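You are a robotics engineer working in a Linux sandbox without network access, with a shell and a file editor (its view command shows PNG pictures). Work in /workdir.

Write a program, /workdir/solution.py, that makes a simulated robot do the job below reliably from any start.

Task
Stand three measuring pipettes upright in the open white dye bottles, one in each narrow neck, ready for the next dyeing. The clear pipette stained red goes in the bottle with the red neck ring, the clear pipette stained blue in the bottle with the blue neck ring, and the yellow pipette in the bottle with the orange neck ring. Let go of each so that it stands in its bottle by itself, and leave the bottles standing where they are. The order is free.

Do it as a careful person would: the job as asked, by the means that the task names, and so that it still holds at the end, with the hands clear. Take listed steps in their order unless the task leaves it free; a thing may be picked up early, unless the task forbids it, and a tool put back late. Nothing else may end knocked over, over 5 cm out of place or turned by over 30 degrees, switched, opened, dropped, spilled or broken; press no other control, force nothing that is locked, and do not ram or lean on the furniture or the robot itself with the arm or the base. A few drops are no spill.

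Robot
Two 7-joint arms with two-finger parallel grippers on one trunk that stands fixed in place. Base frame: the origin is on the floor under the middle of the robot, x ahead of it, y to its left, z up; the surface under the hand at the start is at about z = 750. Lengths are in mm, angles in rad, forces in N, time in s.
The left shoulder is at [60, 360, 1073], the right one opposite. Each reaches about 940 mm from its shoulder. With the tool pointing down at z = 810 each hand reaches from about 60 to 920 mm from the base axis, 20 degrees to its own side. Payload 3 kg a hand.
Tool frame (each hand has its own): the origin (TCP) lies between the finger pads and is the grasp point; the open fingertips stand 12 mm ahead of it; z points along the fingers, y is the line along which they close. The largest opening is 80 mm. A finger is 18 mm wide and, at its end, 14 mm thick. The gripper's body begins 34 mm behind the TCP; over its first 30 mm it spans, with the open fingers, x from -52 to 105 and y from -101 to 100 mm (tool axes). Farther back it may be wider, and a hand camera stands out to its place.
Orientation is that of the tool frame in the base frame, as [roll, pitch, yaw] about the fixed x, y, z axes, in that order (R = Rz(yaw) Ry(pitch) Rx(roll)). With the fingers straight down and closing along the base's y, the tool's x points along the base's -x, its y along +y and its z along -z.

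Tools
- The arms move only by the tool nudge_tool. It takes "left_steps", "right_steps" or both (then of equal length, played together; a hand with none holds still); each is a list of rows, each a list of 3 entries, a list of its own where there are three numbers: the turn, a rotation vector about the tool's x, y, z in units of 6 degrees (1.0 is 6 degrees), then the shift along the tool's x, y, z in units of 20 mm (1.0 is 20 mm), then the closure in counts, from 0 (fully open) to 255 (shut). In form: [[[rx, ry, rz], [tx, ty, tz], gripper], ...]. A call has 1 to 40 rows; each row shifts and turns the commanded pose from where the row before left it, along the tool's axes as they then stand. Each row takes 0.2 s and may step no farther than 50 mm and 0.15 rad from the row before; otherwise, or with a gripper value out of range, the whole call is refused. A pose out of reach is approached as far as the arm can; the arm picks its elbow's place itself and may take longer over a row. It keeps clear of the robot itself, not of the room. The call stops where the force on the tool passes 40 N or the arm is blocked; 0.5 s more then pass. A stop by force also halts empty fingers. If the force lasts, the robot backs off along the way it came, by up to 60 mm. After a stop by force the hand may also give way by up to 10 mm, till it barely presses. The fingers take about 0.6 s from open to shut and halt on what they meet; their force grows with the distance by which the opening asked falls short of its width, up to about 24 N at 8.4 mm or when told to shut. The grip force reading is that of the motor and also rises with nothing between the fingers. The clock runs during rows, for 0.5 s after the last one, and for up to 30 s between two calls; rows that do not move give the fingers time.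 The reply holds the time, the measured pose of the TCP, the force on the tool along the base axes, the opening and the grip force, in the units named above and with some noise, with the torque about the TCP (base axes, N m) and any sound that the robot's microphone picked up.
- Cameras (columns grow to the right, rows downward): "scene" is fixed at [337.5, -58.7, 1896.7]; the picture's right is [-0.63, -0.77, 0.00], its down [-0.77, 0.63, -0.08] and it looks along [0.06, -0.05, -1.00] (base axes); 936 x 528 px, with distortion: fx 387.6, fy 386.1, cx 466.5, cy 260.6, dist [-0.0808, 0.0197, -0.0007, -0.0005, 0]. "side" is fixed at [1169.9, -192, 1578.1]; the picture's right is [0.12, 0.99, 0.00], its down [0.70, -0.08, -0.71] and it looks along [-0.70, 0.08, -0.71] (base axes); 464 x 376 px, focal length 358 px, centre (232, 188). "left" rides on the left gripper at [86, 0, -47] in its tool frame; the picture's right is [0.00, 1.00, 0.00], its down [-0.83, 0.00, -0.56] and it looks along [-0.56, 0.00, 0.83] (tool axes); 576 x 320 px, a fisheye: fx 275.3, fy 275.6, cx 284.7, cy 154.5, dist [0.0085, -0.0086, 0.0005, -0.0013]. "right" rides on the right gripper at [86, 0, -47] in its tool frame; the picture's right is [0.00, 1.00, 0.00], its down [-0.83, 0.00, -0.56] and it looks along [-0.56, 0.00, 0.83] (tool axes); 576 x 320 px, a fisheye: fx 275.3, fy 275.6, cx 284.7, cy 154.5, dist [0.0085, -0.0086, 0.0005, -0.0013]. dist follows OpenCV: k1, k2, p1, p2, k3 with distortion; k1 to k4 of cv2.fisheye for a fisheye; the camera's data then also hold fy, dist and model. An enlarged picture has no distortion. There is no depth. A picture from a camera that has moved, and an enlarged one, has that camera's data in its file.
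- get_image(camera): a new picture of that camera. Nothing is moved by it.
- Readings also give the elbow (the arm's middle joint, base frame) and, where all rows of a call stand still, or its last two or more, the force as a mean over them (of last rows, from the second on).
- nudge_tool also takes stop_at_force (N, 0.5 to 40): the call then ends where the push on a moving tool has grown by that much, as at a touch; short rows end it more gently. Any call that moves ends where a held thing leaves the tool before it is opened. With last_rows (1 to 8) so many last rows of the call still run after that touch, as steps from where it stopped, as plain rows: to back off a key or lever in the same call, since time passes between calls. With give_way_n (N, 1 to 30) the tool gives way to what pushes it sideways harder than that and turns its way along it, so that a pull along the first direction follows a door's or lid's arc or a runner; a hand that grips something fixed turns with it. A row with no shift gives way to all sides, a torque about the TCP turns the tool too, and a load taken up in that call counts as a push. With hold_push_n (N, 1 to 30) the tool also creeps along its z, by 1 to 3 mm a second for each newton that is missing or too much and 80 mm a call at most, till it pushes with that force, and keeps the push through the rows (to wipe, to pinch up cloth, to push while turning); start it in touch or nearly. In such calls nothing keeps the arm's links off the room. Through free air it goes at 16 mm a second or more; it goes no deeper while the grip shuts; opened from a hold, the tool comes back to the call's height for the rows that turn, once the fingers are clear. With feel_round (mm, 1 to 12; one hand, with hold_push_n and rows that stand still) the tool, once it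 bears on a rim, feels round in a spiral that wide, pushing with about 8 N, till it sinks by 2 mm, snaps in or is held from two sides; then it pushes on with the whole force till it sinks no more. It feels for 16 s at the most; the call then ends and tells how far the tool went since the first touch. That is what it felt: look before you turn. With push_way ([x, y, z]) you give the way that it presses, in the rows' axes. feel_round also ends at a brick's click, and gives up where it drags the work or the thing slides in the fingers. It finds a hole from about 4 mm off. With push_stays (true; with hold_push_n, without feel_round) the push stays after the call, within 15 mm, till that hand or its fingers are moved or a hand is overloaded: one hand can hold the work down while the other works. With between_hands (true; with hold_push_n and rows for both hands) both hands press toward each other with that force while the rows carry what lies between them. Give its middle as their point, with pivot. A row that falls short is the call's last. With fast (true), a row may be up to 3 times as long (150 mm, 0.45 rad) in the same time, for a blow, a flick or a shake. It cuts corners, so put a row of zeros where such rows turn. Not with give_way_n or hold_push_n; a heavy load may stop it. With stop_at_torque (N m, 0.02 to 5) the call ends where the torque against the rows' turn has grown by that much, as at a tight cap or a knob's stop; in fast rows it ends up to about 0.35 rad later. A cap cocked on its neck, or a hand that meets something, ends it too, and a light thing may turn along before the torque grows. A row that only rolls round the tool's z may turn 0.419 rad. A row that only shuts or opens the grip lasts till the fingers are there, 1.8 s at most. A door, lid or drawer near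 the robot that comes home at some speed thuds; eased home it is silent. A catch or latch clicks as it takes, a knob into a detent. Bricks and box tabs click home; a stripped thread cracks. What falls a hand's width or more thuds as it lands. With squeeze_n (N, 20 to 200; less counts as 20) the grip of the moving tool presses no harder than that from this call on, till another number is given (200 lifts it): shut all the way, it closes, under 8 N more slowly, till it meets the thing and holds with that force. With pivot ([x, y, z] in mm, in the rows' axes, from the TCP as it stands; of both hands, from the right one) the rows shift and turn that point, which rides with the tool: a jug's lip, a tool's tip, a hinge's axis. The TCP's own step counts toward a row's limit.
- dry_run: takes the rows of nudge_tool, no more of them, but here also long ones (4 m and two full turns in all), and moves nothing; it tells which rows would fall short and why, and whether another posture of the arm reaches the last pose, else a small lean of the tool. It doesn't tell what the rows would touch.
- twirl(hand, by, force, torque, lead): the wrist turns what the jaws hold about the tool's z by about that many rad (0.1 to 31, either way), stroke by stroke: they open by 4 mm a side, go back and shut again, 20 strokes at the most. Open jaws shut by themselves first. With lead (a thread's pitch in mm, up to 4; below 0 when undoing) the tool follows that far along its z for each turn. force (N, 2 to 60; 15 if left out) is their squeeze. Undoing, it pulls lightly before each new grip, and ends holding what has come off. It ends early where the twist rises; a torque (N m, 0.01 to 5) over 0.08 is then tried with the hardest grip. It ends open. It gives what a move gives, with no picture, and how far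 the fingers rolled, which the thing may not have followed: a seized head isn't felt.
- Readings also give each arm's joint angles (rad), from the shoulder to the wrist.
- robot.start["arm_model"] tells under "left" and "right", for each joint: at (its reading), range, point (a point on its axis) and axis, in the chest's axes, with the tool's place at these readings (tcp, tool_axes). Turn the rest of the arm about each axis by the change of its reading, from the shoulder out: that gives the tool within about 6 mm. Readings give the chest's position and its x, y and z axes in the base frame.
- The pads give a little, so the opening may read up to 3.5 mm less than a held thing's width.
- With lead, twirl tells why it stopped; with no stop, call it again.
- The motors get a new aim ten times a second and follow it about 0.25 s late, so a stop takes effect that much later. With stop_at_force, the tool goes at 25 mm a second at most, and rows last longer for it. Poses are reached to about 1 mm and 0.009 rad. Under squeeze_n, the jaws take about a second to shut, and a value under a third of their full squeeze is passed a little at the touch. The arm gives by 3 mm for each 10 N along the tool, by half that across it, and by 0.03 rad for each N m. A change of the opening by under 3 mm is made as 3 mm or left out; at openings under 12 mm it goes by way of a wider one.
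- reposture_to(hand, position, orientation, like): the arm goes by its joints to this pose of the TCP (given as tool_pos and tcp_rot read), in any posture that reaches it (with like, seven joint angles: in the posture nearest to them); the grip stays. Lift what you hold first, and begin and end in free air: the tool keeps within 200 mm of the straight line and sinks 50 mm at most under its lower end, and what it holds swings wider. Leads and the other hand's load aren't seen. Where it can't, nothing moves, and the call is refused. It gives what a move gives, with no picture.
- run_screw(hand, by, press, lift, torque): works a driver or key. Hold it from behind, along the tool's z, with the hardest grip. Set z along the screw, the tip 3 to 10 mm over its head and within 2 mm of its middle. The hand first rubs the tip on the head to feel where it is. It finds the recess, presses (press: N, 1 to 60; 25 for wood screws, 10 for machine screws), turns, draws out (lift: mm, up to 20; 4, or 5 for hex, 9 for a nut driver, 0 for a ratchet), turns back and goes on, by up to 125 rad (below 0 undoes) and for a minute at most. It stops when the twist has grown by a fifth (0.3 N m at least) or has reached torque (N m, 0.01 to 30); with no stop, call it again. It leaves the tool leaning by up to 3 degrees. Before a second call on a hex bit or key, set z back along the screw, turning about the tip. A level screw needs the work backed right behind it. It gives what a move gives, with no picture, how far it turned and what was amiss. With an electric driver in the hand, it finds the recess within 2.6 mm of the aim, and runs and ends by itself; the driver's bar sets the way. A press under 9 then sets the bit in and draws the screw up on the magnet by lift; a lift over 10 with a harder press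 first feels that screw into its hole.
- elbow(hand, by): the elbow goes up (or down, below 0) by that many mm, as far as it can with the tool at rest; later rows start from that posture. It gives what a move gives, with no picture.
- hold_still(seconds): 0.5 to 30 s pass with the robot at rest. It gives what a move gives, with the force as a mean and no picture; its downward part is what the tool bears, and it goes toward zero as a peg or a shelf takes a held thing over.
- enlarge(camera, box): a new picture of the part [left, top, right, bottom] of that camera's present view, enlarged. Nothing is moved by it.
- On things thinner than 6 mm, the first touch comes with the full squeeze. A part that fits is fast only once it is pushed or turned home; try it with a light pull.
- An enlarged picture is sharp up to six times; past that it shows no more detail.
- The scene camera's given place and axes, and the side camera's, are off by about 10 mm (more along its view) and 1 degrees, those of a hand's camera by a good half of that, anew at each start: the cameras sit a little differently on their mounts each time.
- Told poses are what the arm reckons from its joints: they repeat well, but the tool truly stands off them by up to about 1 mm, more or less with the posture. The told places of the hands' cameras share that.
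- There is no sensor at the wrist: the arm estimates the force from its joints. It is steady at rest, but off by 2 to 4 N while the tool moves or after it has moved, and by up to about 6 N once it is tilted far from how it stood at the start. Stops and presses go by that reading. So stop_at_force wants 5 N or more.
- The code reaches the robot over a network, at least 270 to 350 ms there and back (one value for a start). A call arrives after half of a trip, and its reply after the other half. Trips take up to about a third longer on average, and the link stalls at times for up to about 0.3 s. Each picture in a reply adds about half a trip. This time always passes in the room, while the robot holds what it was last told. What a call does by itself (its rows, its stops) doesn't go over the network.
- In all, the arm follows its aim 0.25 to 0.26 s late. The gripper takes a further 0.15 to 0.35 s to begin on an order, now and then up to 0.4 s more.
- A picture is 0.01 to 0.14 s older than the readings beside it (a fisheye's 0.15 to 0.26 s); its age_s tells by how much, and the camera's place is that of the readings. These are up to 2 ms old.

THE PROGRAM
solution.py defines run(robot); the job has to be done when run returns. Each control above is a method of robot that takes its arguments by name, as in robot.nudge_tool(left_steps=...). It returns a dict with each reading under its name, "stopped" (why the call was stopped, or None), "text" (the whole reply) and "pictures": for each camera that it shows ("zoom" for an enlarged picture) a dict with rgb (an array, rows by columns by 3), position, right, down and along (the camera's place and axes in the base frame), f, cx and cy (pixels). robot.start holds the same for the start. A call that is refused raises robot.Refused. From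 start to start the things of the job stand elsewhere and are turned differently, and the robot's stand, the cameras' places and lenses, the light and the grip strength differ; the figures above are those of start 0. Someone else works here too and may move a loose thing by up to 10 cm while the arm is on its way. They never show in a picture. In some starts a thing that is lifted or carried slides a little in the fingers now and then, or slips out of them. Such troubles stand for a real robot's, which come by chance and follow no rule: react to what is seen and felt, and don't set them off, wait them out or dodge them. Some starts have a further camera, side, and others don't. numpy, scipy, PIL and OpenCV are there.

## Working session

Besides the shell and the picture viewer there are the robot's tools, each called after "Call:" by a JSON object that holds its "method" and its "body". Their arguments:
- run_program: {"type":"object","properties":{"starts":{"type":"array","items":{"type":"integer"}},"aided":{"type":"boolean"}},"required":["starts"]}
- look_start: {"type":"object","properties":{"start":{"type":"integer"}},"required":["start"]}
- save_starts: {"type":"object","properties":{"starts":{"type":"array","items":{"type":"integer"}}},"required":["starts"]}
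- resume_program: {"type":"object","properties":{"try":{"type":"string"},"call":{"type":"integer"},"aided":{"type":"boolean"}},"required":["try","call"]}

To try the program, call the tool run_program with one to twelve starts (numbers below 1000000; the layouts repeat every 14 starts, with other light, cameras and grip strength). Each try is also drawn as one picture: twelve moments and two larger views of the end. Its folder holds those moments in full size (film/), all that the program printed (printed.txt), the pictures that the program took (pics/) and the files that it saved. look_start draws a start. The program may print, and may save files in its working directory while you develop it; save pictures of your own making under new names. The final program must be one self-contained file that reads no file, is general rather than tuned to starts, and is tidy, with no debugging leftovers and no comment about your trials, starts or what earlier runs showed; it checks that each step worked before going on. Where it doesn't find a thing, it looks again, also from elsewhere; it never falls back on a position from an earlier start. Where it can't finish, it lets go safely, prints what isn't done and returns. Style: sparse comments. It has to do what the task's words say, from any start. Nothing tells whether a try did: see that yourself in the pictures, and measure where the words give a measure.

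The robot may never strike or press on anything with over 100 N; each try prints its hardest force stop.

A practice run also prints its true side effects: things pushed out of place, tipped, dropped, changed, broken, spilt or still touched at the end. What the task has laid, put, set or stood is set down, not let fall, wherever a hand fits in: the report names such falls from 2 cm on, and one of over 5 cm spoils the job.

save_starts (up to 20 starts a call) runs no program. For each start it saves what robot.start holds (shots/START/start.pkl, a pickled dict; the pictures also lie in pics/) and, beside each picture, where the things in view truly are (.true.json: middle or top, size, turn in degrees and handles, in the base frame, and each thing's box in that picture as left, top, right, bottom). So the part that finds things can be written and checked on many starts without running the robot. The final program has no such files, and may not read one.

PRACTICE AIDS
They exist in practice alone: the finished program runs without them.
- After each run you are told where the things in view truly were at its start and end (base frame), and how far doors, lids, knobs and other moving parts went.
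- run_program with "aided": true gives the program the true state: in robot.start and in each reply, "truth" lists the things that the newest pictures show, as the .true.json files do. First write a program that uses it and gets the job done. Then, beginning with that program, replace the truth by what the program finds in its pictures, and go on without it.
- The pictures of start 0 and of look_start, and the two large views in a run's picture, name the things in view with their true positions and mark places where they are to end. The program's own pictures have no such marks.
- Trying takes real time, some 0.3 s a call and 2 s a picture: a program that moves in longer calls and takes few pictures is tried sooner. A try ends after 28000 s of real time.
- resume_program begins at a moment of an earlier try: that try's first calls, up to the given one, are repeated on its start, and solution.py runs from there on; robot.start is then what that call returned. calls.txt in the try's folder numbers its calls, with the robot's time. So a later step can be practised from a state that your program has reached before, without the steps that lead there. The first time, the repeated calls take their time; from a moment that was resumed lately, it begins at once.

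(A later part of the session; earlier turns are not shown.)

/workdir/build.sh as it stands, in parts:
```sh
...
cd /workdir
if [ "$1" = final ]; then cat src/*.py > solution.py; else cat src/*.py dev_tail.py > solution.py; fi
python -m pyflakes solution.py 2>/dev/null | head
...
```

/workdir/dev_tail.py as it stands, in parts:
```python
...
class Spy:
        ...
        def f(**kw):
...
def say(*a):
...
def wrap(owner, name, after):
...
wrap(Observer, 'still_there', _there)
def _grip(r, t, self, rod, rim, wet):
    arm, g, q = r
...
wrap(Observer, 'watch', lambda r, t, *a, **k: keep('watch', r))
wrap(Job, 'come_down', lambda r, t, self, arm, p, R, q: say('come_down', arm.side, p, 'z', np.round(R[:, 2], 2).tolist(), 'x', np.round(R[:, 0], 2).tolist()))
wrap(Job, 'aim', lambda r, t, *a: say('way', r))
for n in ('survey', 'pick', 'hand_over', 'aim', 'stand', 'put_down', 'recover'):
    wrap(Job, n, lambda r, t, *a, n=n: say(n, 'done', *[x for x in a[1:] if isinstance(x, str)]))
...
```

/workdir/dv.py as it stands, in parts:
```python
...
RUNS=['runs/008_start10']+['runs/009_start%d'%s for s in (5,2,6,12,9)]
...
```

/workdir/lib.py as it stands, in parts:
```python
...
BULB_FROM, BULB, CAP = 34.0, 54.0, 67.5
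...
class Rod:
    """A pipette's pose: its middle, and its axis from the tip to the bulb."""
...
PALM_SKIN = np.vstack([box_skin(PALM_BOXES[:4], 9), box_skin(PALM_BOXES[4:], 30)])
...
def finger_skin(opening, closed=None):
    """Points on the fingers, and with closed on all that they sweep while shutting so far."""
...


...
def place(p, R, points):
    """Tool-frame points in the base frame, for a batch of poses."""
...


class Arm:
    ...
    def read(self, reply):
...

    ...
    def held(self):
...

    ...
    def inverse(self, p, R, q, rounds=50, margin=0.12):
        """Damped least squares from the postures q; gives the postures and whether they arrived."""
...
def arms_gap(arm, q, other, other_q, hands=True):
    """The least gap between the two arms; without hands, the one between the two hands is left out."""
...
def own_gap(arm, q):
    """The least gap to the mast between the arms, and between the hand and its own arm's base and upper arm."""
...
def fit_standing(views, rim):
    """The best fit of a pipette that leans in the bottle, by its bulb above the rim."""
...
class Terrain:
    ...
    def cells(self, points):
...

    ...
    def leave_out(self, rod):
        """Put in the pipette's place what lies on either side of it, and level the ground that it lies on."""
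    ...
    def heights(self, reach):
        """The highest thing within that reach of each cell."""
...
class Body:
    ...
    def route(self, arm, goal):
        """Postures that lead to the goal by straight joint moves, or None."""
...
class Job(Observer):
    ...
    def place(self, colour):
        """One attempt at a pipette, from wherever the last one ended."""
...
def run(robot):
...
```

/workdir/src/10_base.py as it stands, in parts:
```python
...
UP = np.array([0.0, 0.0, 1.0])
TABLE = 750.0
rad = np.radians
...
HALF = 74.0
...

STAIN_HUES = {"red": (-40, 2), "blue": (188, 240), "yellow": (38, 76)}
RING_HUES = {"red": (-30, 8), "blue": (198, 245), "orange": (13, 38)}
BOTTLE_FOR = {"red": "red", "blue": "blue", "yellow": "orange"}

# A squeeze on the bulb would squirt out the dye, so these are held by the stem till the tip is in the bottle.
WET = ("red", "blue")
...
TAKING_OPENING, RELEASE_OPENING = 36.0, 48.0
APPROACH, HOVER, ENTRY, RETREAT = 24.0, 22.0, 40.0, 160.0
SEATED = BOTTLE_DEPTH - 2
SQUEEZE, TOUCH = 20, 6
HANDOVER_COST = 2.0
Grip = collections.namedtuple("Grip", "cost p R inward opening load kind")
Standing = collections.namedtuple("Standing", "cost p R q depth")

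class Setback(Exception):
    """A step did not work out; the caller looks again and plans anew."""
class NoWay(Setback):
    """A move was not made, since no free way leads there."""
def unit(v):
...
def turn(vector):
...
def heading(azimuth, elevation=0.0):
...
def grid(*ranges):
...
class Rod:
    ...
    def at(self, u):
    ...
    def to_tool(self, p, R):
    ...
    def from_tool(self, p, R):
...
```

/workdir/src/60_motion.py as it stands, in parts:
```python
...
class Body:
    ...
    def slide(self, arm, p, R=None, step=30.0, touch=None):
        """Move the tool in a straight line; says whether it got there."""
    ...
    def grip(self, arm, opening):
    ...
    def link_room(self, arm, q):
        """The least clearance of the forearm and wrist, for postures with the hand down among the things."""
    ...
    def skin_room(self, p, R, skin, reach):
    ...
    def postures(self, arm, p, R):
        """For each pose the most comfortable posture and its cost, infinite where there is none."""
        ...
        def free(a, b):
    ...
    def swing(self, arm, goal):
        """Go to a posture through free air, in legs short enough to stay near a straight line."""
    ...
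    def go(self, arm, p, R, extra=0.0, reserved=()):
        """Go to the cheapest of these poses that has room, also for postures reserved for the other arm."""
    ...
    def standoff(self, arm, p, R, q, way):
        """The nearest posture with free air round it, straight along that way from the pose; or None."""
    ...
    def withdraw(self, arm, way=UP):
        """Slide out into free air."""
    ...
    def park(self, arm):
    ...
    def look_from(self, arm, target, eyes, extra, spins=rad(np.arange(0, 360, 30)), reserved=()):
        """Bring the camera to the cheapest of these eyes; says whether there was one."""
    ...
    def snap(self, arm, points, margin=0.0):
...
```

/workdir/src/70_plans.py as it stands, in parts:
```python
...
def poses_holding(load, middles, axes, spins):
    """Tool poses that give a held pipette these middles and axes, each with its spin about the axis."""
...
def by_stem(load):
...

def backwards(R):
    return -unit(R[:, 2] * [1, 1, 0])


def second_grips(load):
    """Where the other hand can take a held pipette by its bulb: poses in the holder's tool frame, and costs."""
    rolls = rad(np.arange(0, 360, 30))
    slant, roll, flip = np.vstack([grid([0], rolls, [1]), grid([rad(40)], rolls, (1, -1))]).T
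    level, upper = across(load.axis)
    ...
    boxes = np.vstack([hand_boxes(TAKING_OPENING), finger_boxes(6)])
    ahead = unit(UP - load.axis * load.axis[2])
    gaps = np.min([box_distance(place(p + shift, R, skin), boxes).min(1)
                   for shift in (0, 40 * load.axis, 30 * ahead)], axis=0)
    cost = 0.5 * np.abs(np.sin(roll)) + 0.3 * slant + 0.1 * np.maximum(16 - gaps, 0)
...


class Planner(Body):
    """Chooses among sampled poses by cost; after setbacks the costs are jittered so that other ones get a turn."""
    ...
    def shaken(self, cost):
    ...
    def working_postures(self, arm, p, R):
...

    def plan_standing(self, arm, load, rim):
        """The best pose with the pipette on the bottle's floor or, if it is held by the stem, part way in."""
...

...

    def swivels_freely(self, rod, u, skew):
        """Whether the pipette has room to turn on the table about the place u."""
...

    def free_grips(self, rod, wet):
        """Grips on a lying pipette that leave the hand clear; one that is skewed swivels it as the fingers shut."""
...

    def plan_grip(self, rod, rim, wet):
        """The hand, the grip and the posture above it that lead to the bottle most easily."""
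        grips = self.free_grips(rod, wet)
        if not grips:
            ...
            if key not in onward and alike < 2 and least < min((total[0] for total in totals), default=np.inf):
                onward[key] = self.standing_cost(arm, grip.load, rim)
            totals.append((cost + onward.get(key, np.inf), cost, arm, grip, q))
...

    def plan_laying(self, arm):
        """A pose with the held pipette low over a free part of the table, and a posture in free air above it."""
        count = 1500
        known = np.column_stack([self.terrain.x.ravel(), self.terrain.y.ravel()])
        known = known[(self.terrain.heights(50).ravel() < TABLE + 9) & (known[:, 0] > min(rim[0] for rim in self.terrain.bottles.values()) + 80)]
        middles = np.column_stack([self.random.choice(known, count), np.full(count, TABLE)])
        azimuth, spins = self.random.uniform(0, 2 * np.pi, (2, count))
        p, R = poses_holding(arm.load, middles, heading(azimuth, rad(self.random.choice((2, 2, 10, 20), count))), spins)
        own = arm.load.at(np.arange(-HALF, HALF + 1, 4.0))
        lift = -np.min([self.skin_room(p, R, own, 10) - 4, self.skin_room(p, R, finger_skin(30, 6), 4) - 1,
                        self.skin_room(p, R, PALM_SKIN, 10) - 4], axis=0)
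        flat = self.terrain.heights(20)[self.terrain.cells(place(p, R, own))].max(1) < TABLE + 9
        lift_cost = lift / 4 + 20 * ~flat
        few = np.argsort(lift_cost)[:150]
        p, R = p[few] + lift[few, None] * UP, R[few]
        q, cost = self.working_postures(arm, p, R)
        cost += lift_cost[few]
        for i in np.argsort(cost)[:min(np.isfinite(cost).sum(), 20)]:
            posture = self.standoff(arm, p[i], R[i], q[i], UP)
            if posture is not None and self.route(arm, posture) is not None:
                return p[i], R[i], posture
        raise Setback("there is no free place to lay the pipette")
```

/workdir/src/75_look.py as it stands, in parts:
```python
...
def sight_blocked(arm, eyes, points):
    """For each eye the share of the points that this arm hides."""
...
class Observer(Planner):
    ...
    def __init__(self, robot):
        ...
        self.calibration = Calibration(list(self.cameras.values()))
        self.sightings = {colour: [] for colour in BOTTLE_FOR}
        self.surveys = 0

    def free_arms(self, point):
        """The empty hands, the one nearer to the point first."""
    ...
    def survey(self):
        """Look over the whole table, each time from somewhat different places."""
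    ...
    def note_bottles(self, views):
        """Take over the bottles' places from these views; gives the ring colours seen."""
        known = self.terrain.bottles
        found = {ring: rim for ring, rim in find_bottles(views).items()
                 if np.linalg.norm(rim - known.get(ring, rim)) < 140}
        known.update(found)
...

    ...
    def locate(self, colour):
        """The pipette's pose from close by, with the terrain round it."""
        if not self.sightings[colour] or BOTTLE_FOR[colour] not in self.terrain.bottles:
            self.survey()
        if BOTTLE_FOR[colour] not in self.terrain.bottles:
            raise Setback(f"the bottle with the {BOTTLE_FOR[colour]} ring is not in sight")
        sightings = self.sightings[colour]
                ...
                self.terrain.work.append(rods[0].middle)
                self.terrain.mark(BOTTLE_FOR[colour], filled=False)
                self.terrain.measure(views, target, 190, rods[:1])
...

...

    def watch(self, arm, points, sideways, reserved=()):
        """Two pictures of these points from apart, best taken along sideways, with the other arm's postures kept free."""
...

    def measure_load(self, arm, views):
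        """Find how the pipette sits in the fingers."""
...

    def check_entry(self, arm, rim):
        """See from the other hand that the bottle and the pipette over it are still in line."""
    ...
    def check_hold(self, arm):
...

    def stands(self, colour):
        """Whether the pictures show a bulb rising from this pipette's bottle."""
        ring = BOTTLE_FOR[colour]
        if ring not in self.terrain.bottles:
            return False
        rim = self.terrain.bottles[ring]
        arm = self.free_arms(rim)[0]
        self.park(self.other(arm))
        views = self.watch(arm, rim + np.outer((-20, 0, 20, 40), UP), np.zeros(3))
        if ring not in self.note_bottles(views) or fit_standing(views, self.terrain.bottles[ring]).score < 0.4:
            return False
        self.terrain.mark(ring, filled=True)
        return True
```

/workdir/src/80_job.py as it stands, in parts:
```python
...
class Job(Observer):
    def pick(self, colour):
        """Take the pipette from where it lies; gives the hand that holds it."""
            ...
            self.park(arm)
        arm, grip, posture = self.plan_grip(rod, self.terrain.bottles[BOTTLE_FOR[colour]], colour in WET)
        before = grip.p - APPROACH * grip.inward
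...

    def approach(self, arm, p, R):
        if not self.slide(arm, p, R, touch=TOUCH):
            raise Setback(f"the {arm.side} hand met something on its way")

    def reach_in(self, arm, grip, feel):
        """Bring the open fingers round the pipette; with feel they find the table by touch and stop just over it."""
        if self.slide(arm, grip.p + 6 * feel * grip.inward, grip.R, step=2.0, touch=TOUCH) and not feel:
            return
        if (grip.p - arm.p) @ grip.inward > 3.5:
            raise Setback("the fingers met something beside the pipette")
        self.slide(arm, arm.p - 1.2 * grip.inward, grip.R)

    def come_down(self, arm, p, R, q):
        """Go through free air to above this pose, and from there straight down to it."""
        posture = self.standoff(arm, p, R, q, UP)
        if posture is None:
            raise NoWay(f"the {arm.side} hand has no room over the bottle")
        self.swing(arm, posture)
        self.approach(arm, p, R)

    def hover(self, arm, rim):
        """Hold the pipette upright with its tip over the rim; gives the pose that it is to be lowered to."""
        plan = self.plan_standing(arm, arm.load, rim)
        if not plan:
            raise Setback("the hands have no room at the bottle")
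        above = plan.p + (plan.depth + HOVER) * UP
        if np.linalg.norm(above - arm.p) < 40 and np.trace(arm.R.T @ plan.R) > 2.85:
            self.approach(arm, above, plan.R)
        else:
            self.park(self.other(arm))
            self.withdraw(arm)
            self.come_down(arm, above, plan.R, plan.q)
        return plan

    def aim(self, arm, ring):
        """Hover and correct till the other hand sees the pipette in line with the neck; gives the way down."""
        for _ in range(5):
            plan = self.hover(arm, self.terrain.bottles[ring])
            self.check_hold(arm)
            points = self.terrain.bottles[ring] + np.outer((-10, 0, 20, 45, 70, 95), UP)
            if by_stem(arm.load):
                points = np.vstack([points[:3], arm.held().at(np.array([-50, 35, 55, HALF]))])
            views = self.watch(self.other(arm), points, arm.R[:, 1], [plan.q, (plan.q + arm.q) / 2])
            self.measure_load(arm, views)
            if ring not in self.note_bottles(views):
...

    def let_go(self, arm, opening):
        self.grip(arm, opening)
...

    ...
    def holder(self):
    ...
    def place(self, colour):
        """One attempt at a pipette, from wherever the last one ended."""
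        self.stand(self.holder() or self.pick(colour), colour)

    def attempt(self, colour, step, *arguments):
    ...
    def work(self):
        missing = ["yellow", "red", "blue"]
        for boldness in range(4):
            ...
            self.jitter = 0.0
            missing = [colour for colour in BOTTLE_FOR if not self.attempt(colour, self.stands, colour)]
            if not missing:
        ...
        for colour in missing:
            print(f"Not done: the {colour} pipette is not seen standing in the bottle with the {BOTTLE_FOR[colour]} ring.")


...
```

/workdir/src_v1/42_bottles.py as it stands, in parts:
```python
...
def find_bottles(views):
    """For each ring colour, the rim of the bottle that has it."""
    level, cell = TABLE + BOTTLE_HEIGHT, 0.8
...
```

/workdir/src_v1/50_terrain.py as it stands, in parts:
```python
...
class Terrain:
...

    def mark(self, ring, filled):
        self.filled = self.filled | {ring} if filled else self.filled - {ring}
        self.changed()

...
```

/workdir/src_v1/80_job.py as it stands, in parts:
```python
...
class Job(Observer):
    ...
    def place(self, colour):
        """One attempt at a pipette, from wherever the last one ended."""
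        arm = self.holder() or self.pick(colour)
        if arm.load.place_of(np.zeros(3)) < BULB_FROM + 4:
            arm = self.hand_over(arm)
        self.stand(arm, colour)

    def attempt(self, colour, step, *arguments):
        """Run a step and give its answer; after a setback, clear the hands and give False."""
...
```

```bash
cd /workdir; cp -r src src_v2
python - <<'E'
import re
def sub(p,old,new,n=1):
    s=open(p).read(); assert s.count(old)>=1,(p,old); 
    if n==1: assert s.count(old)==1,(p,old,s.count(old))
    open(p,'w').write(s.replace(old,new))
B='src/10_base.py'
sub(B,'''STAIN_HUES = {"red": (-40, 2), "blue": (188, 240), "yellow": (38, 76)}
RING_HUES = {"red": (-30, 8), "blue": (198, 245), "orange": (13, 38)}
BOTTLE_FOR = {"red": "red", "blue": "blue", "yellow": "orange"}
''','''# By the pipette's colour: the hues of its stain, and of its bottle's ring, which is orange for the yellow one.
COLOURS = ("yellow", "red", "blue")
STAIN_HUES = {"red": (-40, 2), "blue": (188, 240), "yellow": (38, 76)}
RING_HUES = {"red": (-30, 8), "blue": (198, 245), "yellow": (13, 38)}
''')
sub(B,'SQUEEZE, TOUCH = 20, 6','SQUEEZE, TOUCH, BUMP = 20, 6, 9')
sub(B,'Standing = collections.namedtuple("Standing", "cost p R q depth")','Hold = collections.namedtuple("Hold", "cost p R q depth")')
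sub('src/42_bottles.py','"""For each ring colour, the rim of the bottle that has it."""','"""For each pipette, the rim of its bottle."""')
sub('src/50_terrain.py','''    def mark(self, ring, filled):
        self.filled = self.filled | {ring} if filled else self.filled - {ring}''','''    def mark(self, colour, filled):
        self.filled = self.filled | {colour} if filled else self.filled - {colour}''')

P='src/70_plans.py'
s=open(P).read()
a=s.index('def backwards(R):'); b=s.index('def second_grips')
s=s[:a]+'''def backwards(load):
    """The way, in the tool frame, in which open fingers back straight off the pipette."""
    return unit(load.axis * load.axis[2] - UP)


'''+s[b:]
s=s.replace('''    ahead = unit(UP - load.axis * load.axis[2])
''','').replace('30 * ahead)','-30 * backwards(load))')
a=s.index('    def plan_standing('); b=s.index('    def swivels_freely')
s=s[:a]+'''    def plan_standing(self, arm, load, colour):
        """The best pose with the pipette on the bottle's floor or, if it is held by the stem, part way in."""
        depth, slack = (ENTRY, ENTRY - 14) if by_stem(load) else (SEATED, 12)
        p, R = poses_holding(load, self.terrain.bottles[colour] + (HALF - depth) * UP, UP, rad(np.arange(0, 360, 15)))
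        short = np.maximum(3 - self.skin_room(p, R, finger_skin(RELEASE_OPENING, 6), 2), 0)
        short = np.maximum(short, 6 - self.skin_room(p, R, PALM_SKIN, 6))
        p, R, short = (part[short < slack] for part in (p + short[:, None] * UP, R, short))
        if not len(p):
            return None
        q, cost = self.working_postures(arm, p, R)
        cost[~arm.inverse(p + 135 * UP, R, q)[1]] = np.inf
        cost += 0.05 * np.clip(15 - self.skin_room(p, R, PALM_SKIN, 20), 0, 20) + 2 * short / slack
        cost += np.clip(np.linalg.norm(R - arm.R, axis=(1, 2)), 0, 0.3) * (load is arm.load)
        return self.best_hold(arm, load, colour, map(Hold, self.shaken(cost), p, R, q, depth - short))

    def plan_offer(self, arm, load, colour):
        """The best pose for passing the pipette to the other hand in free air."""
        x, z, lean, spins = grid((450, 550), TABLE + np.array([260, 330]), rad([0, 30, 55]), rad(np.arange(0, 360, 30))).T
        axes = heading(-np.sign(arm.shoulder[1]) * np.pi / 2, np.pi / 2 - lean)
        p, R = poses_holding(load, np.column_stack([x, 0 * x, z]), axes, spins)
        q, cost = self.postures(arm, p, R)
        cost = np.where(self.room(arm, q) > 14, cost + (z - z.min()) / 200, np.inf)
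        return self.best_hold(arm, load, colour, map(Hold, self.shaken(cost), p, R, q, itertools.repeat(None)))

    def best_hold(self, arm, load, colour, holds):
        """The cheapest of these; for a pipette held by the stem the other hand's taking it counts too."""
        holds = sorted((hold for hold in holds if hold.cost < np.inf), key=lambda hold: hold.cost)
        if not holds or not by_stem(load):
            return next(iter(holds), None)
        best, grips = None, self.taking_grips(arm, load, colour, holds[0].depth)
        for hold in holds:
            if best and hold.cost > best.cost - 1:
                break
            taking = self.plan_taking(arm, load, hold, grips)
            if taking and (not best or hold.cost + taking.cost < best.cost):
                best = hold._replace(cost=hold.cost + taking.cost)
        return best

    def taking_grips(self, giver, load, colour, depth):
        """The other hand's grips on the bulb; away from the bottle they bear the cost of getting there."""
        p, R, cost = second_grips(load)
        if depth is None:
            loads = [load.to_tool(*pose) for pose in zip(p, R)]
            kinds = [tuple(taken.axis.round(1)) for taken in loads]
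            onward = {kind: self.standing_cost(self.other(giver), taken, colour)
                      for kind, taken in dict(zip(kinds, loads)).items()}
            cost = cost + [onward[kind] for kind in kinds]
        return p, R, cost

    def plan_taking(self, giver, load, hold, grips):
        """The pose in which the other hand takes the bulb from the giver, who then backs out of its way."""
        taker = self.other(giver)
        path = hold.p + np.outer(np.linspace(0, RETREAT, 6), hold.R @ backwards(load))
        out, reached = giver.inverse(path[-1] + np.outer((0, 80), UP), hold.R, [hold.q] * 2)
        if (not len(grips[2]) or not reached.all() or own_gap(giver, out).min() < 0
                or self.link_room(giver, out).min() < 5 or self.skin_room(path, hold.R[None], PALM_SKIN, 6).min() < 4):
            return None
        p, R = hold.p + grips[0] @ hold.R.T, hold.R @ grips[1]
        q, cost = self.postures(taker, p, R)
        seated = p if hold.depth is None else p - (SEATED - hold.depth) * UP
        low, reached = taker.inverse(seated, R, q, rounds=12)
        high, reached_high = taker.inverse(p + 100 * hold.R @ load.axis, R, q, rounds=12)
        gap = np.min([arms_gap(taker, own, giver, other[None], hands=False)
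                      for own, other in ((q, hold.q), (high, hold.q), (q, out[0]), (q, out[1]))], axis=0)
        clear = (reached & reached_high & (gap > 15) & (self.link_room(taker, low) > 5)
                 & (self.skin_room(seated, R, PALM_SKIN, 6) > 6))
        cost = self.shaken(np.where(clear, cost + grips[2] + np.maximum(50 - gap, 0) / 50, np.inf))
        best = cost.argmin()
        return Hold(cost[best], p[best], R[best], q[best], hold.depth) if cost[best] < np.inf else None

    def standing_cost(self, arm, load, colour):
        """What it costs to stand the pipette, allowing that a bulb may pitch a little in the fingers."""
        if by_stem(load):
            plan = (self.plan_standing if colour in WET else self.plan_offer)(arm, load, colour)
            return plan.cost + HANDOVER_COST if plan else np.inf
        spins = turn(np.outer(rad([0, -8, 8]), [0, 1, 0]))
        plans = [self.plan_standing(arm, load.from_tool(np.zeros(3), spin), colour) for spin in spins]
        return np.mean([plan.cost if plan else 8.0 for plan in plans]) if plans[0] else np.inf

'''+s[b:]
s=s.replace('def plan_grip(self, rod, rim, wet):','def plan_grip(self, rod, colour):').replace('grips = self.free_grips(rod, wet)','grips = self.free_grips(rod, colour in WET)').replace('self.standing_cost(arm, grip.load, rim)','self.standing_cost(arm, grip.load, colour)')
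open(P,'w').write(s)

M='src/60_motion.py'
L='src/75_look.py'
s=open(L).read()
s=s.replace('for colour in BOTTLE_FOR}','for colour in COLOURS}')
s=s.replace('''        """Take over the bottles' places from these views; gives the ring colours seen."""''','''        """Take over the bottles' places from these views; gives the colours of those seen."""''')
s=s.replace('''        found = {ring: rim for ring, rim in find_bottles(views).items()
                 if np.linalg.norm(rim - known.get(ring, rim)) < 140}''','''        found = {colour: rim for colour, rim in find_bottles(views).items()
                 if np.linalg.norm(rim - known.get(colour, rim)) < 140}''')
s=s.replace('BOTTLE_FOR[colour] not in','colour not in').replace('''raise Setback(f"the bottle with the {BOTTLE_FOR[colour]} ring is not in sight")''','''raise Setback("its bottle is not in sight")''').replace('self.terrain.mark(BOTTLE_FOR[colour], filled=False)','self.terrain.mark(colour, filled=False)')
a=s.index('    def watch('); b=s.index('    def measure_load')
s=s[:a]+'''    def watch(self, arm, points, sideways, reserved=(), earlier=()):
        """Two more pictures of these points from apart, best along sideways, with the other arm's postures kept free."""
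        target = points.mean(0)
        azimuth, elevation, distance = grid(rad(np.arange(0, 360, 15)), rad([25, 38, 52]), (270, 340)).T
        sights = heading(azimuth, elevation)
        eyes = target + distance[:, None] * sights
        own = self.shaken(6 * sight_blocked(self.other(arm), eyes, points) + elevation + (distance - 270) / 200
                          + np.maximum(np.linalg.norm(eyes - arm.shoulder, axis=1) - 650, 0) / 100)
        views = list(earlier)
        for weight in (2, 1):
            cost = own + weight * (1 - np.abs(sights @ sideways))
            for view in views:
                apart = np.linalg.norm(np.cross(sights, unit(view.position - target)), axis=1)
                cost += np.interp(apart, (0.25, 0.45, 0.75), (20, 3, 0))
            order = np.argsort(cost)
            if not any(self.look_from(arm, target, eyes[few], cost[few], reserved=reserved)
                       for few in (order[:36], order[36:100])):
                raise Setback(f"the {arm.side} camera finds no place to watch from")
            views.append(self.snap(arm, points, 60))
        return views

'''+s[b:]
a=s.index('    def stands(')
s=s[:a]+'''    def stands(self, colour):
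        """Whether the pictures show a bulb rising from this pipette's bottle; a faint one is looked at again."""
        if colour not in self.terrain.bottles:
            return False
        arm, views = self.free_arms(self.terrain.bottles[colour])[0], []
        self.park(self.other(arm))
        for enough in (0.4, 0.28):
            views = self.watch(arm, self.terrain.bottles[colour] + np.outer((-20, 0, 20, 40), UP), np.zeros(3), earlier=views)
            if colour in self.note_bottles(views) and fit_standing(views, self.terrain.bottles[colour]).score > enough:
                self.terrain.mark(colour, filled=True)
                return True
        return False
'''
open(L,'w').write(s)

J='src/80_job.py'
s=open(J).read()
s=s.replace('self.plan_grip(rod, self.terrain.bottles[BOTTLE_FOR[colour]], colour in WET)','self.plan_grip(rod, colour)')
s=s.replace('''        if not self.slide(arm, p, R, touch=TOUCH):
            raise Setback(f"the {arm.side} hand met''','''        if not self.slide(arm, p, R, touch=BUMP):
            raise Setback(f"the {arm.side} hand met''')
a=s.index('    def reach_in('); b=s.index('    def let_go(')
s=s[:a]+'''    def reach_in(self, arm, grip, feel):
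        """Bring the open fingers round the pipette; with feel they find the table by touch and stop just over it."""
        for _ in range(2):
            if self.slide(arm, grip.p + 6 * feel * grip.inward, grip.R, step=2.0, touch=TOUCH) and not feel:
                return
            if (grip.p - arm.p) @ grip.inward < 3.5:
                self.slide(arm, arm.p - 1.2 * grip.inward, grip.R)
                return
        raise Setback("the fingers met something beside the pipette")

    def come_in(self, arm, p, R, q, way=UP):
        """Go through free air to a place that way off this pose, and from there straight to it."""
        posture = self.standoff(arm, p, R, q, way)
        if posture is None:
            raise NoWay(f"the {arm.side} hand has no room to come in")
        self.swing(arm, posture)
        self.approach(arm, p, R)

    def hover(self, arm, colour):
        """Hold the pipette upright with its tip over the rim; gives the pose that it is to be lowered to."""
        plan = self.plan_standing(arm, arm.load, colour)
        if not plan:
            raise Setback("the hands have no room at the bottle")
        above = plan.p + (plan.depth + HOVER) * UP
        if np.linalg.norm(above - arm.p) < 40 and np.trace(arm.R.T @ plan.R) > 2.85:
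            self.approach(arm, above, plan.R)
        else:
            self.park(self.other(arm))
            self.withdraw(arm)
            self.come_in(arm, above, plan.R, plan.q)
        return plan

    def aim(self, arm, colour):
        """Hover and correct till the other hand sees the pipette in line with the neck; gives the way down."""
        for _ in range(5):
            plan = self.hover(arm, colour)
            self.check_hold(arm)
            points = self.terrain.bottles[colour] + np.outer((-10, 0, 20, 45, 70, 95), UP)
            if by_stem(arm.load):
                points = np.vstack([points[:3], arm.held().at(np.array([-50, 35, 55, HALF]))])
            views = self.watch(self.other(arm), points, arm.R[:, 1], [plan.q, (plan.q + arm.q) / 2])
            self.measure_load(arm, views)
            if colour not in self.note_bottles(views):
                self.withdraw(arm)
                self.survey()
                continue
            misses = arm.held().at(np.array([-HALF, HALF])) - self.terrain.bottles[colour]
            descent, room = misses[0, 2] + plan.depth, arm.p[2] - plan.p[2]
            if np.linalg.norm(misses[:, :2], axis=1).max() < 4 and misses[0, 2] > 8 and descent < room + 6:
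                return -np.append(misses[:, :2].mean(0), min(descent, room))
        raise Setback("the pipette does not come to rest over the neck")

    def offer(self, arm, colour):
        """Hold the pipette out in free air, and measure how it sits in the fingers."""
        self.park(self.other(arm))
        plan = self.plan_offer(arm, arm.load, colour)
        if not plan:
            raise Setback("the hands find no way to pass the pipette")
        self.swing(arm, plan.q)
        self.check_hold(arm)
        self.measure_load(arm, self.watch(self.other(arm), arm.held().at(np.arange(-50, 71, 20)), arm.R[:, 1]))

    def hand_over(self, giver, colour, depth=None):
        """In free air, or with the tip that deep in the bottle, the other hand takes the bulb; gives that hand."""
        taker, load = self.other(giver), giver.load
        plan = self.plan_taking(giver, load, Hold(0.0, giver.p, giver.R, giver.q, depth),
                                self.taking_grips(giver, load, colour, depth))
        if not plan:
            raise Setback("the other hand does not reach the bulb")
        axis, back = giver.held().axis, giver.R @ backwards(load)
        self.grip(taker, TAKING_OPENING)
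        try:
            self.come_in(taker, plan.p, plan.R, plan.q, axis)
            self.check_hold(giver)
            self.grip(taker, 0)
            self.check_hold(taker)
        except Setback:
            self.grip(taker, TAKING_OPENING)
            self.withdraw(taker, axis)
            self.park(taker)
            raise
        taker.load = giver.held().to_tool(taker.p, taker.R)
        self.let_go(giver, TAKING_OPENING)
        self.slide(giver, giver.p + 30 * back, touch=BUMP)
        self.slide(giver, giver.p + (RETREAT - 30) * back, step=15.0)
        self.withdraw(giver)
        self.park(giver)
        return taker

    def stand(self, arm, colour):
        """Lower the held pipette onto its bottle's floor and let go."""
        way = self.aim(arm, colour)
        rim, bottom, R = self.terrain.bottles[colour], arm.p + way, arm.R

        def depth():
            return rim[2] - arm.held().at(-HALF)[2]

        for stop in (-6, ENTRY):
            self.approach(arm, np.append(bottom[:2], max(bottom[2], arm.p[2] + depth() - stop)), R)
            self.check_entry(arm, rim)
        if by_stem(arm.load):
            arm = self.hand_over(arm, colour, depth())
            bottom, R = arm.p - (SEATED - depth()) * UP, arm.R
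        self.check_hold(arm)
        if not self.slide(arm, bottom, R, touch=BUMP) and arm.p[2] - bottom[2] > 15:
            raise Setback("the pipette met something in the bottle")
        self.let_go(arm, RELEASE_OPENING)
        self.slide(arm, arm.p + 70 * UP, R, step=15.0)
        self.terrain.mark(colour, filled=True)
        self.withdraw(arm)

'''+s[b:]
s=s.replace('''        self.stand(self.holder() or self.pick(colour), colour)
''','''        arm = self.holder() or self.pick(colour)
        if by_stem(arm.load) and colour not in WET:
            self.offer(arm, colour)
            arm = self.hand_over(arm, colour)
        self.stand(arm, colour)
''')
s=s.replace('missing = ["yellow", "red", "blue"]','missing = COLOURS').replace('for colour in BOTTLE_FOR if','for colour in COLOURS if')
s=s.replace('''standing in the bottle with the {BOTTLE_FOR[colour]} ring.")''','''standing in its bottle.")''')
open(J,'w').write(s)
D='dev_tail.py'
s=open(D).read()
s=s.replace('def _grip(r, t, self, rod, rim, wet):','def _grip(r, t, self, rod, colour):').replace("wrap(Job, 'come_down', lambda r, t, self, arm, p, R, q: say('come_down'","wrap(Job, 'come_in', lambda r, t, self, arm, p, R, q, *a: say('come_in'").replace("'hand_over', 'aim', 'stand'","'offer', 'hand_over', 'stand'")
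open(D,'w').write(s)
E
grep -n "BOTTLE_FOR\|Standing(" src/*.py; ./build.sh; grep -c . runs/*/terr_*.pkl | cut -d: -f1 | tr '\n' ' '; cat t_lay2.py; sed -n 1,30p t_lay3.py
```

```text
runs/010_start5/terr_030.pkl runs/010_start5/terr_079.pkl runs/011_start5/terr_030.pkl runs/011_start5/terr_048.pkl runs/011_start5/terr_103.pkl runs/011_start5/terr_144.pkl runs/012_start16/terr_030.pkl runs/012_start16/terr_069.pkl runs/012_start16/terr_110.pkl runs/012_start16/terr_217.pkl runs/012_start20/terr_030.pkl runs/012_start20/terr_071.pkl runs/012_start20/terr_108.pkl runs/012_start20/terr_124.pkl runs/012_start20/terr_140.pkl runs/012_start20/terr_273.pkl runs/017_start16/terr_030.pkl runs/017_start16/terr_053.pkl runs/017_start16/terr_123.pkl runs/017_start16/terr_190.pkl runs/017_start16/terr_228.pkl runs/017_start16/terr_238.pkl runs/017_start16/terr_278.pkl runs/017_start21/terr_031.pkl runs/017_start21/terr_071.pkl runs/017_start21/terr_121.pkl from t_lay import *
def composite():
    def clean(run):
        P,out=setup(run); m,a,H=out['yellow pipette']; P.terrain.measured=H.copy(); P.terrain.leave_out(Rod(m,a)); H=P.terrain.measured; H[H<757]=750; return P,H
    P,H=clean('runs/009_start2'); H5=np.roll(clean('runs/009_start9')[1],25,1)
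    near=P.terrain.x<470
    H[near]=np.where(np.isnan(H5),H,H5)[near]
    H[(P.terrain.x<430)&(P.terrain.x>200)&(np.abs(P.terrain.y-150)<300)&np.isnan(H)]=750
    return P,H
def describe(P,r,rim):
    t=time.time()
    try:
        arm,g,q=P.plan_grip(r,rim)
        s='%s u=%d a=%d flip=%d roll=%d open=%d cost %.2f off %.1f'%(arm.side,g.kind[0],np.degrees(g.kind[1]),g.kind[2],np.degrees(np.arcsin(g.R[2,1])),g.opening,g.cost,np.linalg.norm(g.p-r.at(g.kind[0])))
        t=time.time()-t
        if g.kind[0]>34:
            c,p,R,q,fall=P.plan_standing(arm,g.load,rim); s+=' stand %.2f z=%s fall %.1f n=%d'%(c[0],R[0][:,2],fall[0],np.isfinite(c).sum())
        else:
            arm.load=g.load; t2=time.time(); h=P.plan_handover(arm,P.arms[OTHER[arm.side]]); s+=' handover %.1fs %s'%(time.time()-t2,arm.forward(h[0])[0][0]); arm.load=None
    except Setback as e:
        s=str(e); t=0
        for a in P.arms.values(): a.load=None
    return '%.1fs '%t+s
if __name__=='__main__':
  P,H=composite(); B=dict(P.terrain.bottles)
  for s in range(14):
    T=truth(s); g=lambda n:[t for t in T if t['name']==n]
    if not g('yellow pipette'): continue
    off=np.array(g('red-stained pipette')[0]['centre'][:2])-[757,2]
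    P.terrain.measured=np.roll(H,(int(round(off[1]/2)),int(round(off[0]/2))),(0,1)).copy()
    P.terrain.bottles={k:v+[*off,0] for k,v in B.items()}
    y=g('yellow pipette')[0]; r=Rod(np.array(y['centre'][:2]+[754.7]),heading(rad(y['yaw']),rad(1.9)))
    P.terrain.work=[r.middle]; P.terrain.leave_out(r)
    G=P.free_grips(r)
    print(s,describe(P,r,P.terrain.bottles['orange']),'| free',len(G),sorted({int(g.kind[0]) for g in G}))
from t_lay2 import *
P,H=composite(); B=dict(P.terrain.bottles); ims=[]
for s in (3,4,5,8,10,11,12,2):
    T=truth(s); g=lambda n:[t for t in T if t['name']==n]
    off=np.array(g('red-stained pipette')[0]['centre'][:2])-[757,2]
    P.terrain.measured=np.roll(H,(int(round(off[1]/2)),int(round(off[0]/2))),(0,1)).copy()
    P.terrain.bottles={k:v+[*off,0] for k,v in B.items()}
    y=g('yellow pipette')[0]; r=Rod(np.array(y['centre'][:2]+[754.7]),heading(rad(y['yaw']),rad(1.9)))
    P.terrain.work=[r.middle]; P.terrain.leave_out(r); m,a=r.middle,r.axis
    U,V=np.meshgrid(np.arange(-180,180,1.),np.arange(-180,180,1.))
    l=across(a)[0]; pts=m+U[...,None]*unit(a*[1,1,0])+V[...,None]*l
    h=P.terrain.heights(0)[P.terrain.cells(pts)]
    im=cv2.applyColorMap(np.clip((h-747)*2.2,0,255).astype(np.uint8),cv2.COLORMAP_TURBO)[...,::-1].copy()
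    cv2.line(im,(180-74,180),(254,180),(255,255,255),1); cv2.circle(im,(236,180),3,(255,255,255))
    cv2.rectangle(im,(236-21,78),(236+21,282),(255,255,255)); cv2.putText(im,str(s),(5,25),0,1,(255,255,255),2)
    ims.append(im)
sheet(ims,4,'v/a.png')
```

```bash
cd /workdir; python - <<'E'
p='src/70_plans.py'; s=open(p).read()
a=s.index('    def plan_laying(')
s=s[:a]+'''    def plan_laying(self, arm):
        """A pose with the held pipette low over a free part of the table, and a posture in free air above it."""
        terrain, count = self.terrain, 2000
        beyond = min(rim[0] for rim in terrain.bottles.values()) + 80
        spots = np.dstack([terrain.x, terrain.y])[(terrain.heights(30) < TABLE + 9) & (terrain.x > beyond)]
        if not len(spots):
            raise Setback("there is no free place to lay the pipette")
        middles = np.column_stack([self.random.choice(spots, count), np.full(count, TABLE)])
        azimuth, spins = self.random.uniform(0, 2 * np.pi, (2, count))
        axes = heading(azimuth, rad(self.random.choice((2, 2, 6, 12), count)))
        p, R = poses_holding(arm.load, middles, axes, spins)
        own = arm.load.at(np.arange(-HALF, HALF + 1, 4.0))
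        lift = -np.min([self.skin_room(p, R, own, 10) - 4, self.skin_room(p, R, finger_skin(30, 6), 4) - 1,
                        self.skin_room(p, R, PALM_SKIN, 10) - 4], axis=0)
        flat = terrain.heights(20)[terrain.cells(place(p, R, own))].max(1) < TABLE + 9
        next_palm = middles[:, None] + grid((0, BULB), range(-100, 101, 20)) @ np.stack([axes, np.cross(UP, axes)], 1)
        crowded = np.clip(terrain.heights(30)[terrain.cells(next_palm)].max(1) - TABLE - 35, 0, 20)
        site = (lift + HALF * axes[:, 2]) / 4 + 20 * ~flat + crowded / 5
        few = np.argsort(site)[:150]
        p, R = p[few] + lift[few, None] * UP, R[few]
        q, cost = self.working_postures(arm, p, R)
        cost += site[few]
        for i in np.argsort(cost)[:min(np.isfinite(cost).sum(), 20)]:
            posture = self.standoff(arm, p[i], R[i], q[i], UP)
            if posture is not None and self.route(arm, posture) is not None:
                return p[i], R[i], posture
        raise Setback("the hand reaches no free place to lay the pipette")
'''
open(p,'w').write(s)
E
cat t_lay.py
cat > t_plan.py <<'E'
from dv import *
import time
class Fake:
    def __init__(s,start): s.start=start
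def parked(P):
    for arm in P.arms.values():
        spot=arm.shoulder+[330,180*np.sign(arm.shoulder[1]),170]; q,_=P.postures(arm,spot[None],np.diag([-1.,1,-1])[None]); arm.q=q[0]; arm.p=spot; arm.R=np.diag([-1.,1,-1]); arm.load=None
def rekey(B): return {('yellow' if k=='orange' else k):v for k,v in B.items()}
def setup(run):
    d=pickle.load(open(run+'/data.pkl','rb'))
    P=Planner(Fake(d['start'])); parked(P)
    B,out=pickle.load(open(run+'/terr.pkl','rb')); P.terrain.bottles=rekey(B)
    P.terrain.work=[o[0] for o in out.values()]
    return P,out
def describe(P,r,c,lay=False):
    t=time.time()
    try:
        arm,g,q=P.plan_grip(r,c)
        s='%s u=%d a=%.0f flip=%d roll=%d open=%d cost %.2f off %.1f'%(arm.side,g.kind[0],np.degrees(g.kind[1]),g.kind[2],np.degrees(np.arcsin(g.R[2,1])),g.opening,g.cost,np.linalg.norm(g.p-r.at(g.kind[0])))
        t=time.time()-t; aloft=by_stem(g.load) and c not in WET
        pl=(P.plan_offer if aloft else P.plan_standing)(arm,g.load,c)
        if pl:
            s+=' | %s %.2f z=%s'%('offer %s'%pl.p.round() if aloft else 'stand d=%.0f'%pl.depth,pl.cost,pl.R[:,2])
            if by_stem(g.load):
                tk=P.plan_taking(arm,g.load,pl,P.taking_grips(arm,g.load,c,pl.depth)); s+=' | take %.2f z=%s'%(tk.cost,tk.R[:,2])
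        else: s+=' NO STANDING'
        if lay:
            arm.load=g.load; p,R,_=P.plan_laying(arm); l=g.load.from_tool(p,R); arm.load=None
            s+='\n      lay %s %s -> '%(l.middle.round(),l.axis)+describe(P,Rod(np.append(l.middle[:2],754.7),heading(np.arctan2(l.axis[1],l.axis[0]),rad(1.9))),c)
    except Setback as e:
        s=str(e); t=0
        for a in P.arms.values(): a.load=None
    return '%4.1fs '%t+s
def one(run):
    cv2.setNumThreads(1)
    P,out=setup(run); L=[]
    for n,(m,a,H) in out.items():
        c=n.split('-')[0].split()[0]
        r=Rod(m,a); P.terrain.measured=H.copy(); P.terrain.filled={'yellow':set(),'red':{'yellow'},'blue':{'yellow','red'}}[c]; P.terrain.leave_out(r)
        L.append('%s %s %s'%(run[-7:],n[:4],describe(P,r,c)))
    return '\n'.join(L)
def from_terr(f):
    d0=pickle.load(open('runs/009_start5/data.pkl','rb')); P=Planner(Fake(d0['start'])); parked(P)
    T=pickle.load(open(f,'rb')); t=P.terrain; t.measured=T['measured'].astype(np.float32); t.bottles=rekey(T['bottles']); t.work=T['work']; t.filled=set(rekey(dict.fromkeys(T['filled'])))
    return P,Rod(*T['rod']),T['colour']
def two(f):
    cv2.setNumThreads(1)
    P,r,c=from_terr(f); return '%s %s %s'%(f[5:],c,describe(P,r,c,LAY))
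LAY='lay' in sys.argv
if __name__=='__main__':
    import multiprocessing as mp
    F=[a for a in sys.argv[1:] if a!='lay']
    with mp.Pool(2) as p:
        for s in (p.imap(two,F) if F else p.imap(one,RUNS)): print(s,flush=True)
E
export OMP_NUM_THREADS=1 OPENBLAS_NUM_THREADS=1; python t_plan.py lay runs/017_start16/terr_*.pkl runs/017_start21/terr_*.pkl
```

```text
from t_plan import *
import json,glob
def truth(s):
    T={}
    for f in sorted(glob.glob('shots/%d/**/*.true.json'%s,recursive=True)):
        d=json.load(open(f))
        for t in (d if isinstance(d,list) else d.get('things',d)): T[t['name']+str(t.get('centre',''))]=t
    return list(T.values())
if __name__=='__main__':
  for s in range(14):
    T=truth(s)
    g=lambda n:[t for t in T if t['name']==n]
    red=g('red-stained pipette')[0]['centre']; off=np.array(red[:2])-[707,-148]
    print(s,off,'bottles',sorted([list(np.array(t['centre'][:2])-off) for t in g('dye bottle')],key=lambda v:v[1]).__repr__().replace('np.float64',''),'yellow',[(np.array(t['centre'][:2])-off,t['yaw']) for t in g('yellow pipette')], 'blue',[(np.array(t['centre'][:2])-off,t['yaw']) for t in g('blue-stained pipette')],'green',[(np.array(t['centre'][:2])-off) for t in g('green pipette')])
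017_start16/terr_030.pkl yellow  0.9s left u=-28 a=120 flip=-1 roll=0 open=34 cost 2.09 off 12.3 | offer [ 457.   29. 1002.] 1.56 z=[-0.48 -0.82 -0.31] | take 1.04 z=[-0.54  0.83 -0.15]
      lay [540. 164. 757.] [-0.82  0.57  0.03] -> 13.4s left u=-8 a=120 flip=-1 roll=0 open=34 cost 1.16 off 11.5 | offer [ 456.   12. 1013.] 1.57 z=[-0.48 -0.82 -0.31] | take 1.04 z=[-0.54  0.83 -0.15]
017_start16/terr_053.pkl red  2.2s right u=-8 a=75 flip=1 roll=-10 open=24 cost 1.97 off 8.6 | stand d=40 1.40 z=[-0.84  0.48 -0.26] | take 0.76 z=[-0.  0. -1.]
      lay [ 724. -150.  825.] [-0.08  0.98  0.21] ->  0.0s no grip has room round the pipette
017_start16/terr_123.pkl blue  2.3s right u=-18 a=90 flip=-1 roll=11 open=34 cost 0.25 off 1.8 | stand d=40 2.73 z=[-0.71  0.71 -0.  ] | take 1.28 z=[ 0.62 -0.17 -0.77]
      lay [840. -98. 794.] [0.84 0.49 0.21] ->  0.0s no grip has room round the pipette
017_start16/terr_190.pkl yellow 10.6s right u=-48 a=75 flip=1 roll=0 open=34 cost 1.35 off 11.3 | offer [454. -45. 991.] 1.14 z=[-0.36  0.3  -0.88] | take 0.81 z=[-0.6  -0.76 -0.24]
      lay [594. 140. 763.] [0.02 0.99 0.1 ] ->  7.0s right u=12 a=75 flip=1 roll=0 open=34 cost 0.93 off 9.6 | offer [ 549.    4. 1025.] 1.89 z=[ 0.14  0.34 -0.93] | take 1.57 z=[-0.09 -0.99  0.08]
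017_start16/terr_228.pkl yellow  0.0s neither hand reaches a grip on the pipette
017_start16/terr_238.pkl yellow  2.4s left u=-38 a=105 flip=-1 roll=0 open=24 cost 2.18 off 10.8 | offer [459.  25. 980.] 1.46 z=[-0.77 -0.63 -0.06] | take 0.94 z=[ 0.38 -0.06 -0.92]
      lay [574. 182. 757.] [-0.99  0.11  0.03] ->  2.3s left u=-28 a=105 flip=-1 roll=0 open=34 cost 1.68 off 11.3 | offer [459.  20. 989.] 1.46 z=[-0.77 -0.63 -0.06] | take 0.94 z=[ 0.38 -0.06 -0.92]
017_start16/terr_278.pkl yellow  0.7s left u=56 a=75 flip=-1 roll=0 open=46 cost 2.66 off 7.4 | stand d=110 0.71 z=[-0.93 -0.25 -0.26]
      lay [548. 204. 760.] [ 0.99 -0.1   0.03] ->  0.3s left u=56 a=60 flip=1 roll=3 open=24 cost 1.64 off 10.6 | stand d=104 2.34 z=[-0.75 -0.43 -0.5 ]
017_start21/terr_031.pkl yellow  1.2s left u=56 a=75 flip=-1 roll=0 open=34 cost 1.43 off 7.7 | stand d=110 0.30 z=[-0.93 -0.25 -0.26]
      lay [716. 250. 768.] [-0.74  0.66  0.1 ] ->  0.6s left u=56 a=90 flip=-1 roll=0 open=34 cost 0.79 off 6.2 | stand d=110 1.34 z=[-1. -0. -0.]
017_start21/terr_071.pkl red  2.2s right u=-8 a=75 flip=1 roll=-11 open=24 cost 1.58 off 9.4 | stand d=40 1.34 z=[-0.84  0.48 -0.26] | take 0.76 z=[ 0.  0. -1.]
      lay [500.  22. 762.] [-0.25 -0.96  0.1 ] ->  1.6s right u=12 a=90 flip=-1 roll=0 open=34 cost 1.26 off 8.2 | stand d=40 1.85 z=[-0.71  0.71 -0.  ] | take 1.27 z=[-0.17 -0.62 -0.77]
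017_start21/terr_121.pkl blue  2.4s right u=-18 a=75 flip=1 roll=-11 open=34 cost 0.07 off 4.7 | stand d=40 2.82 z=[-0.93  0.25 -0.26] | take 1.84 z=[ 0.62 -0.17 -0.77]
      lay [608. -66. 786.] [0.52 0.85 0.03] ->  0.0s no grip has room round the pipette
```

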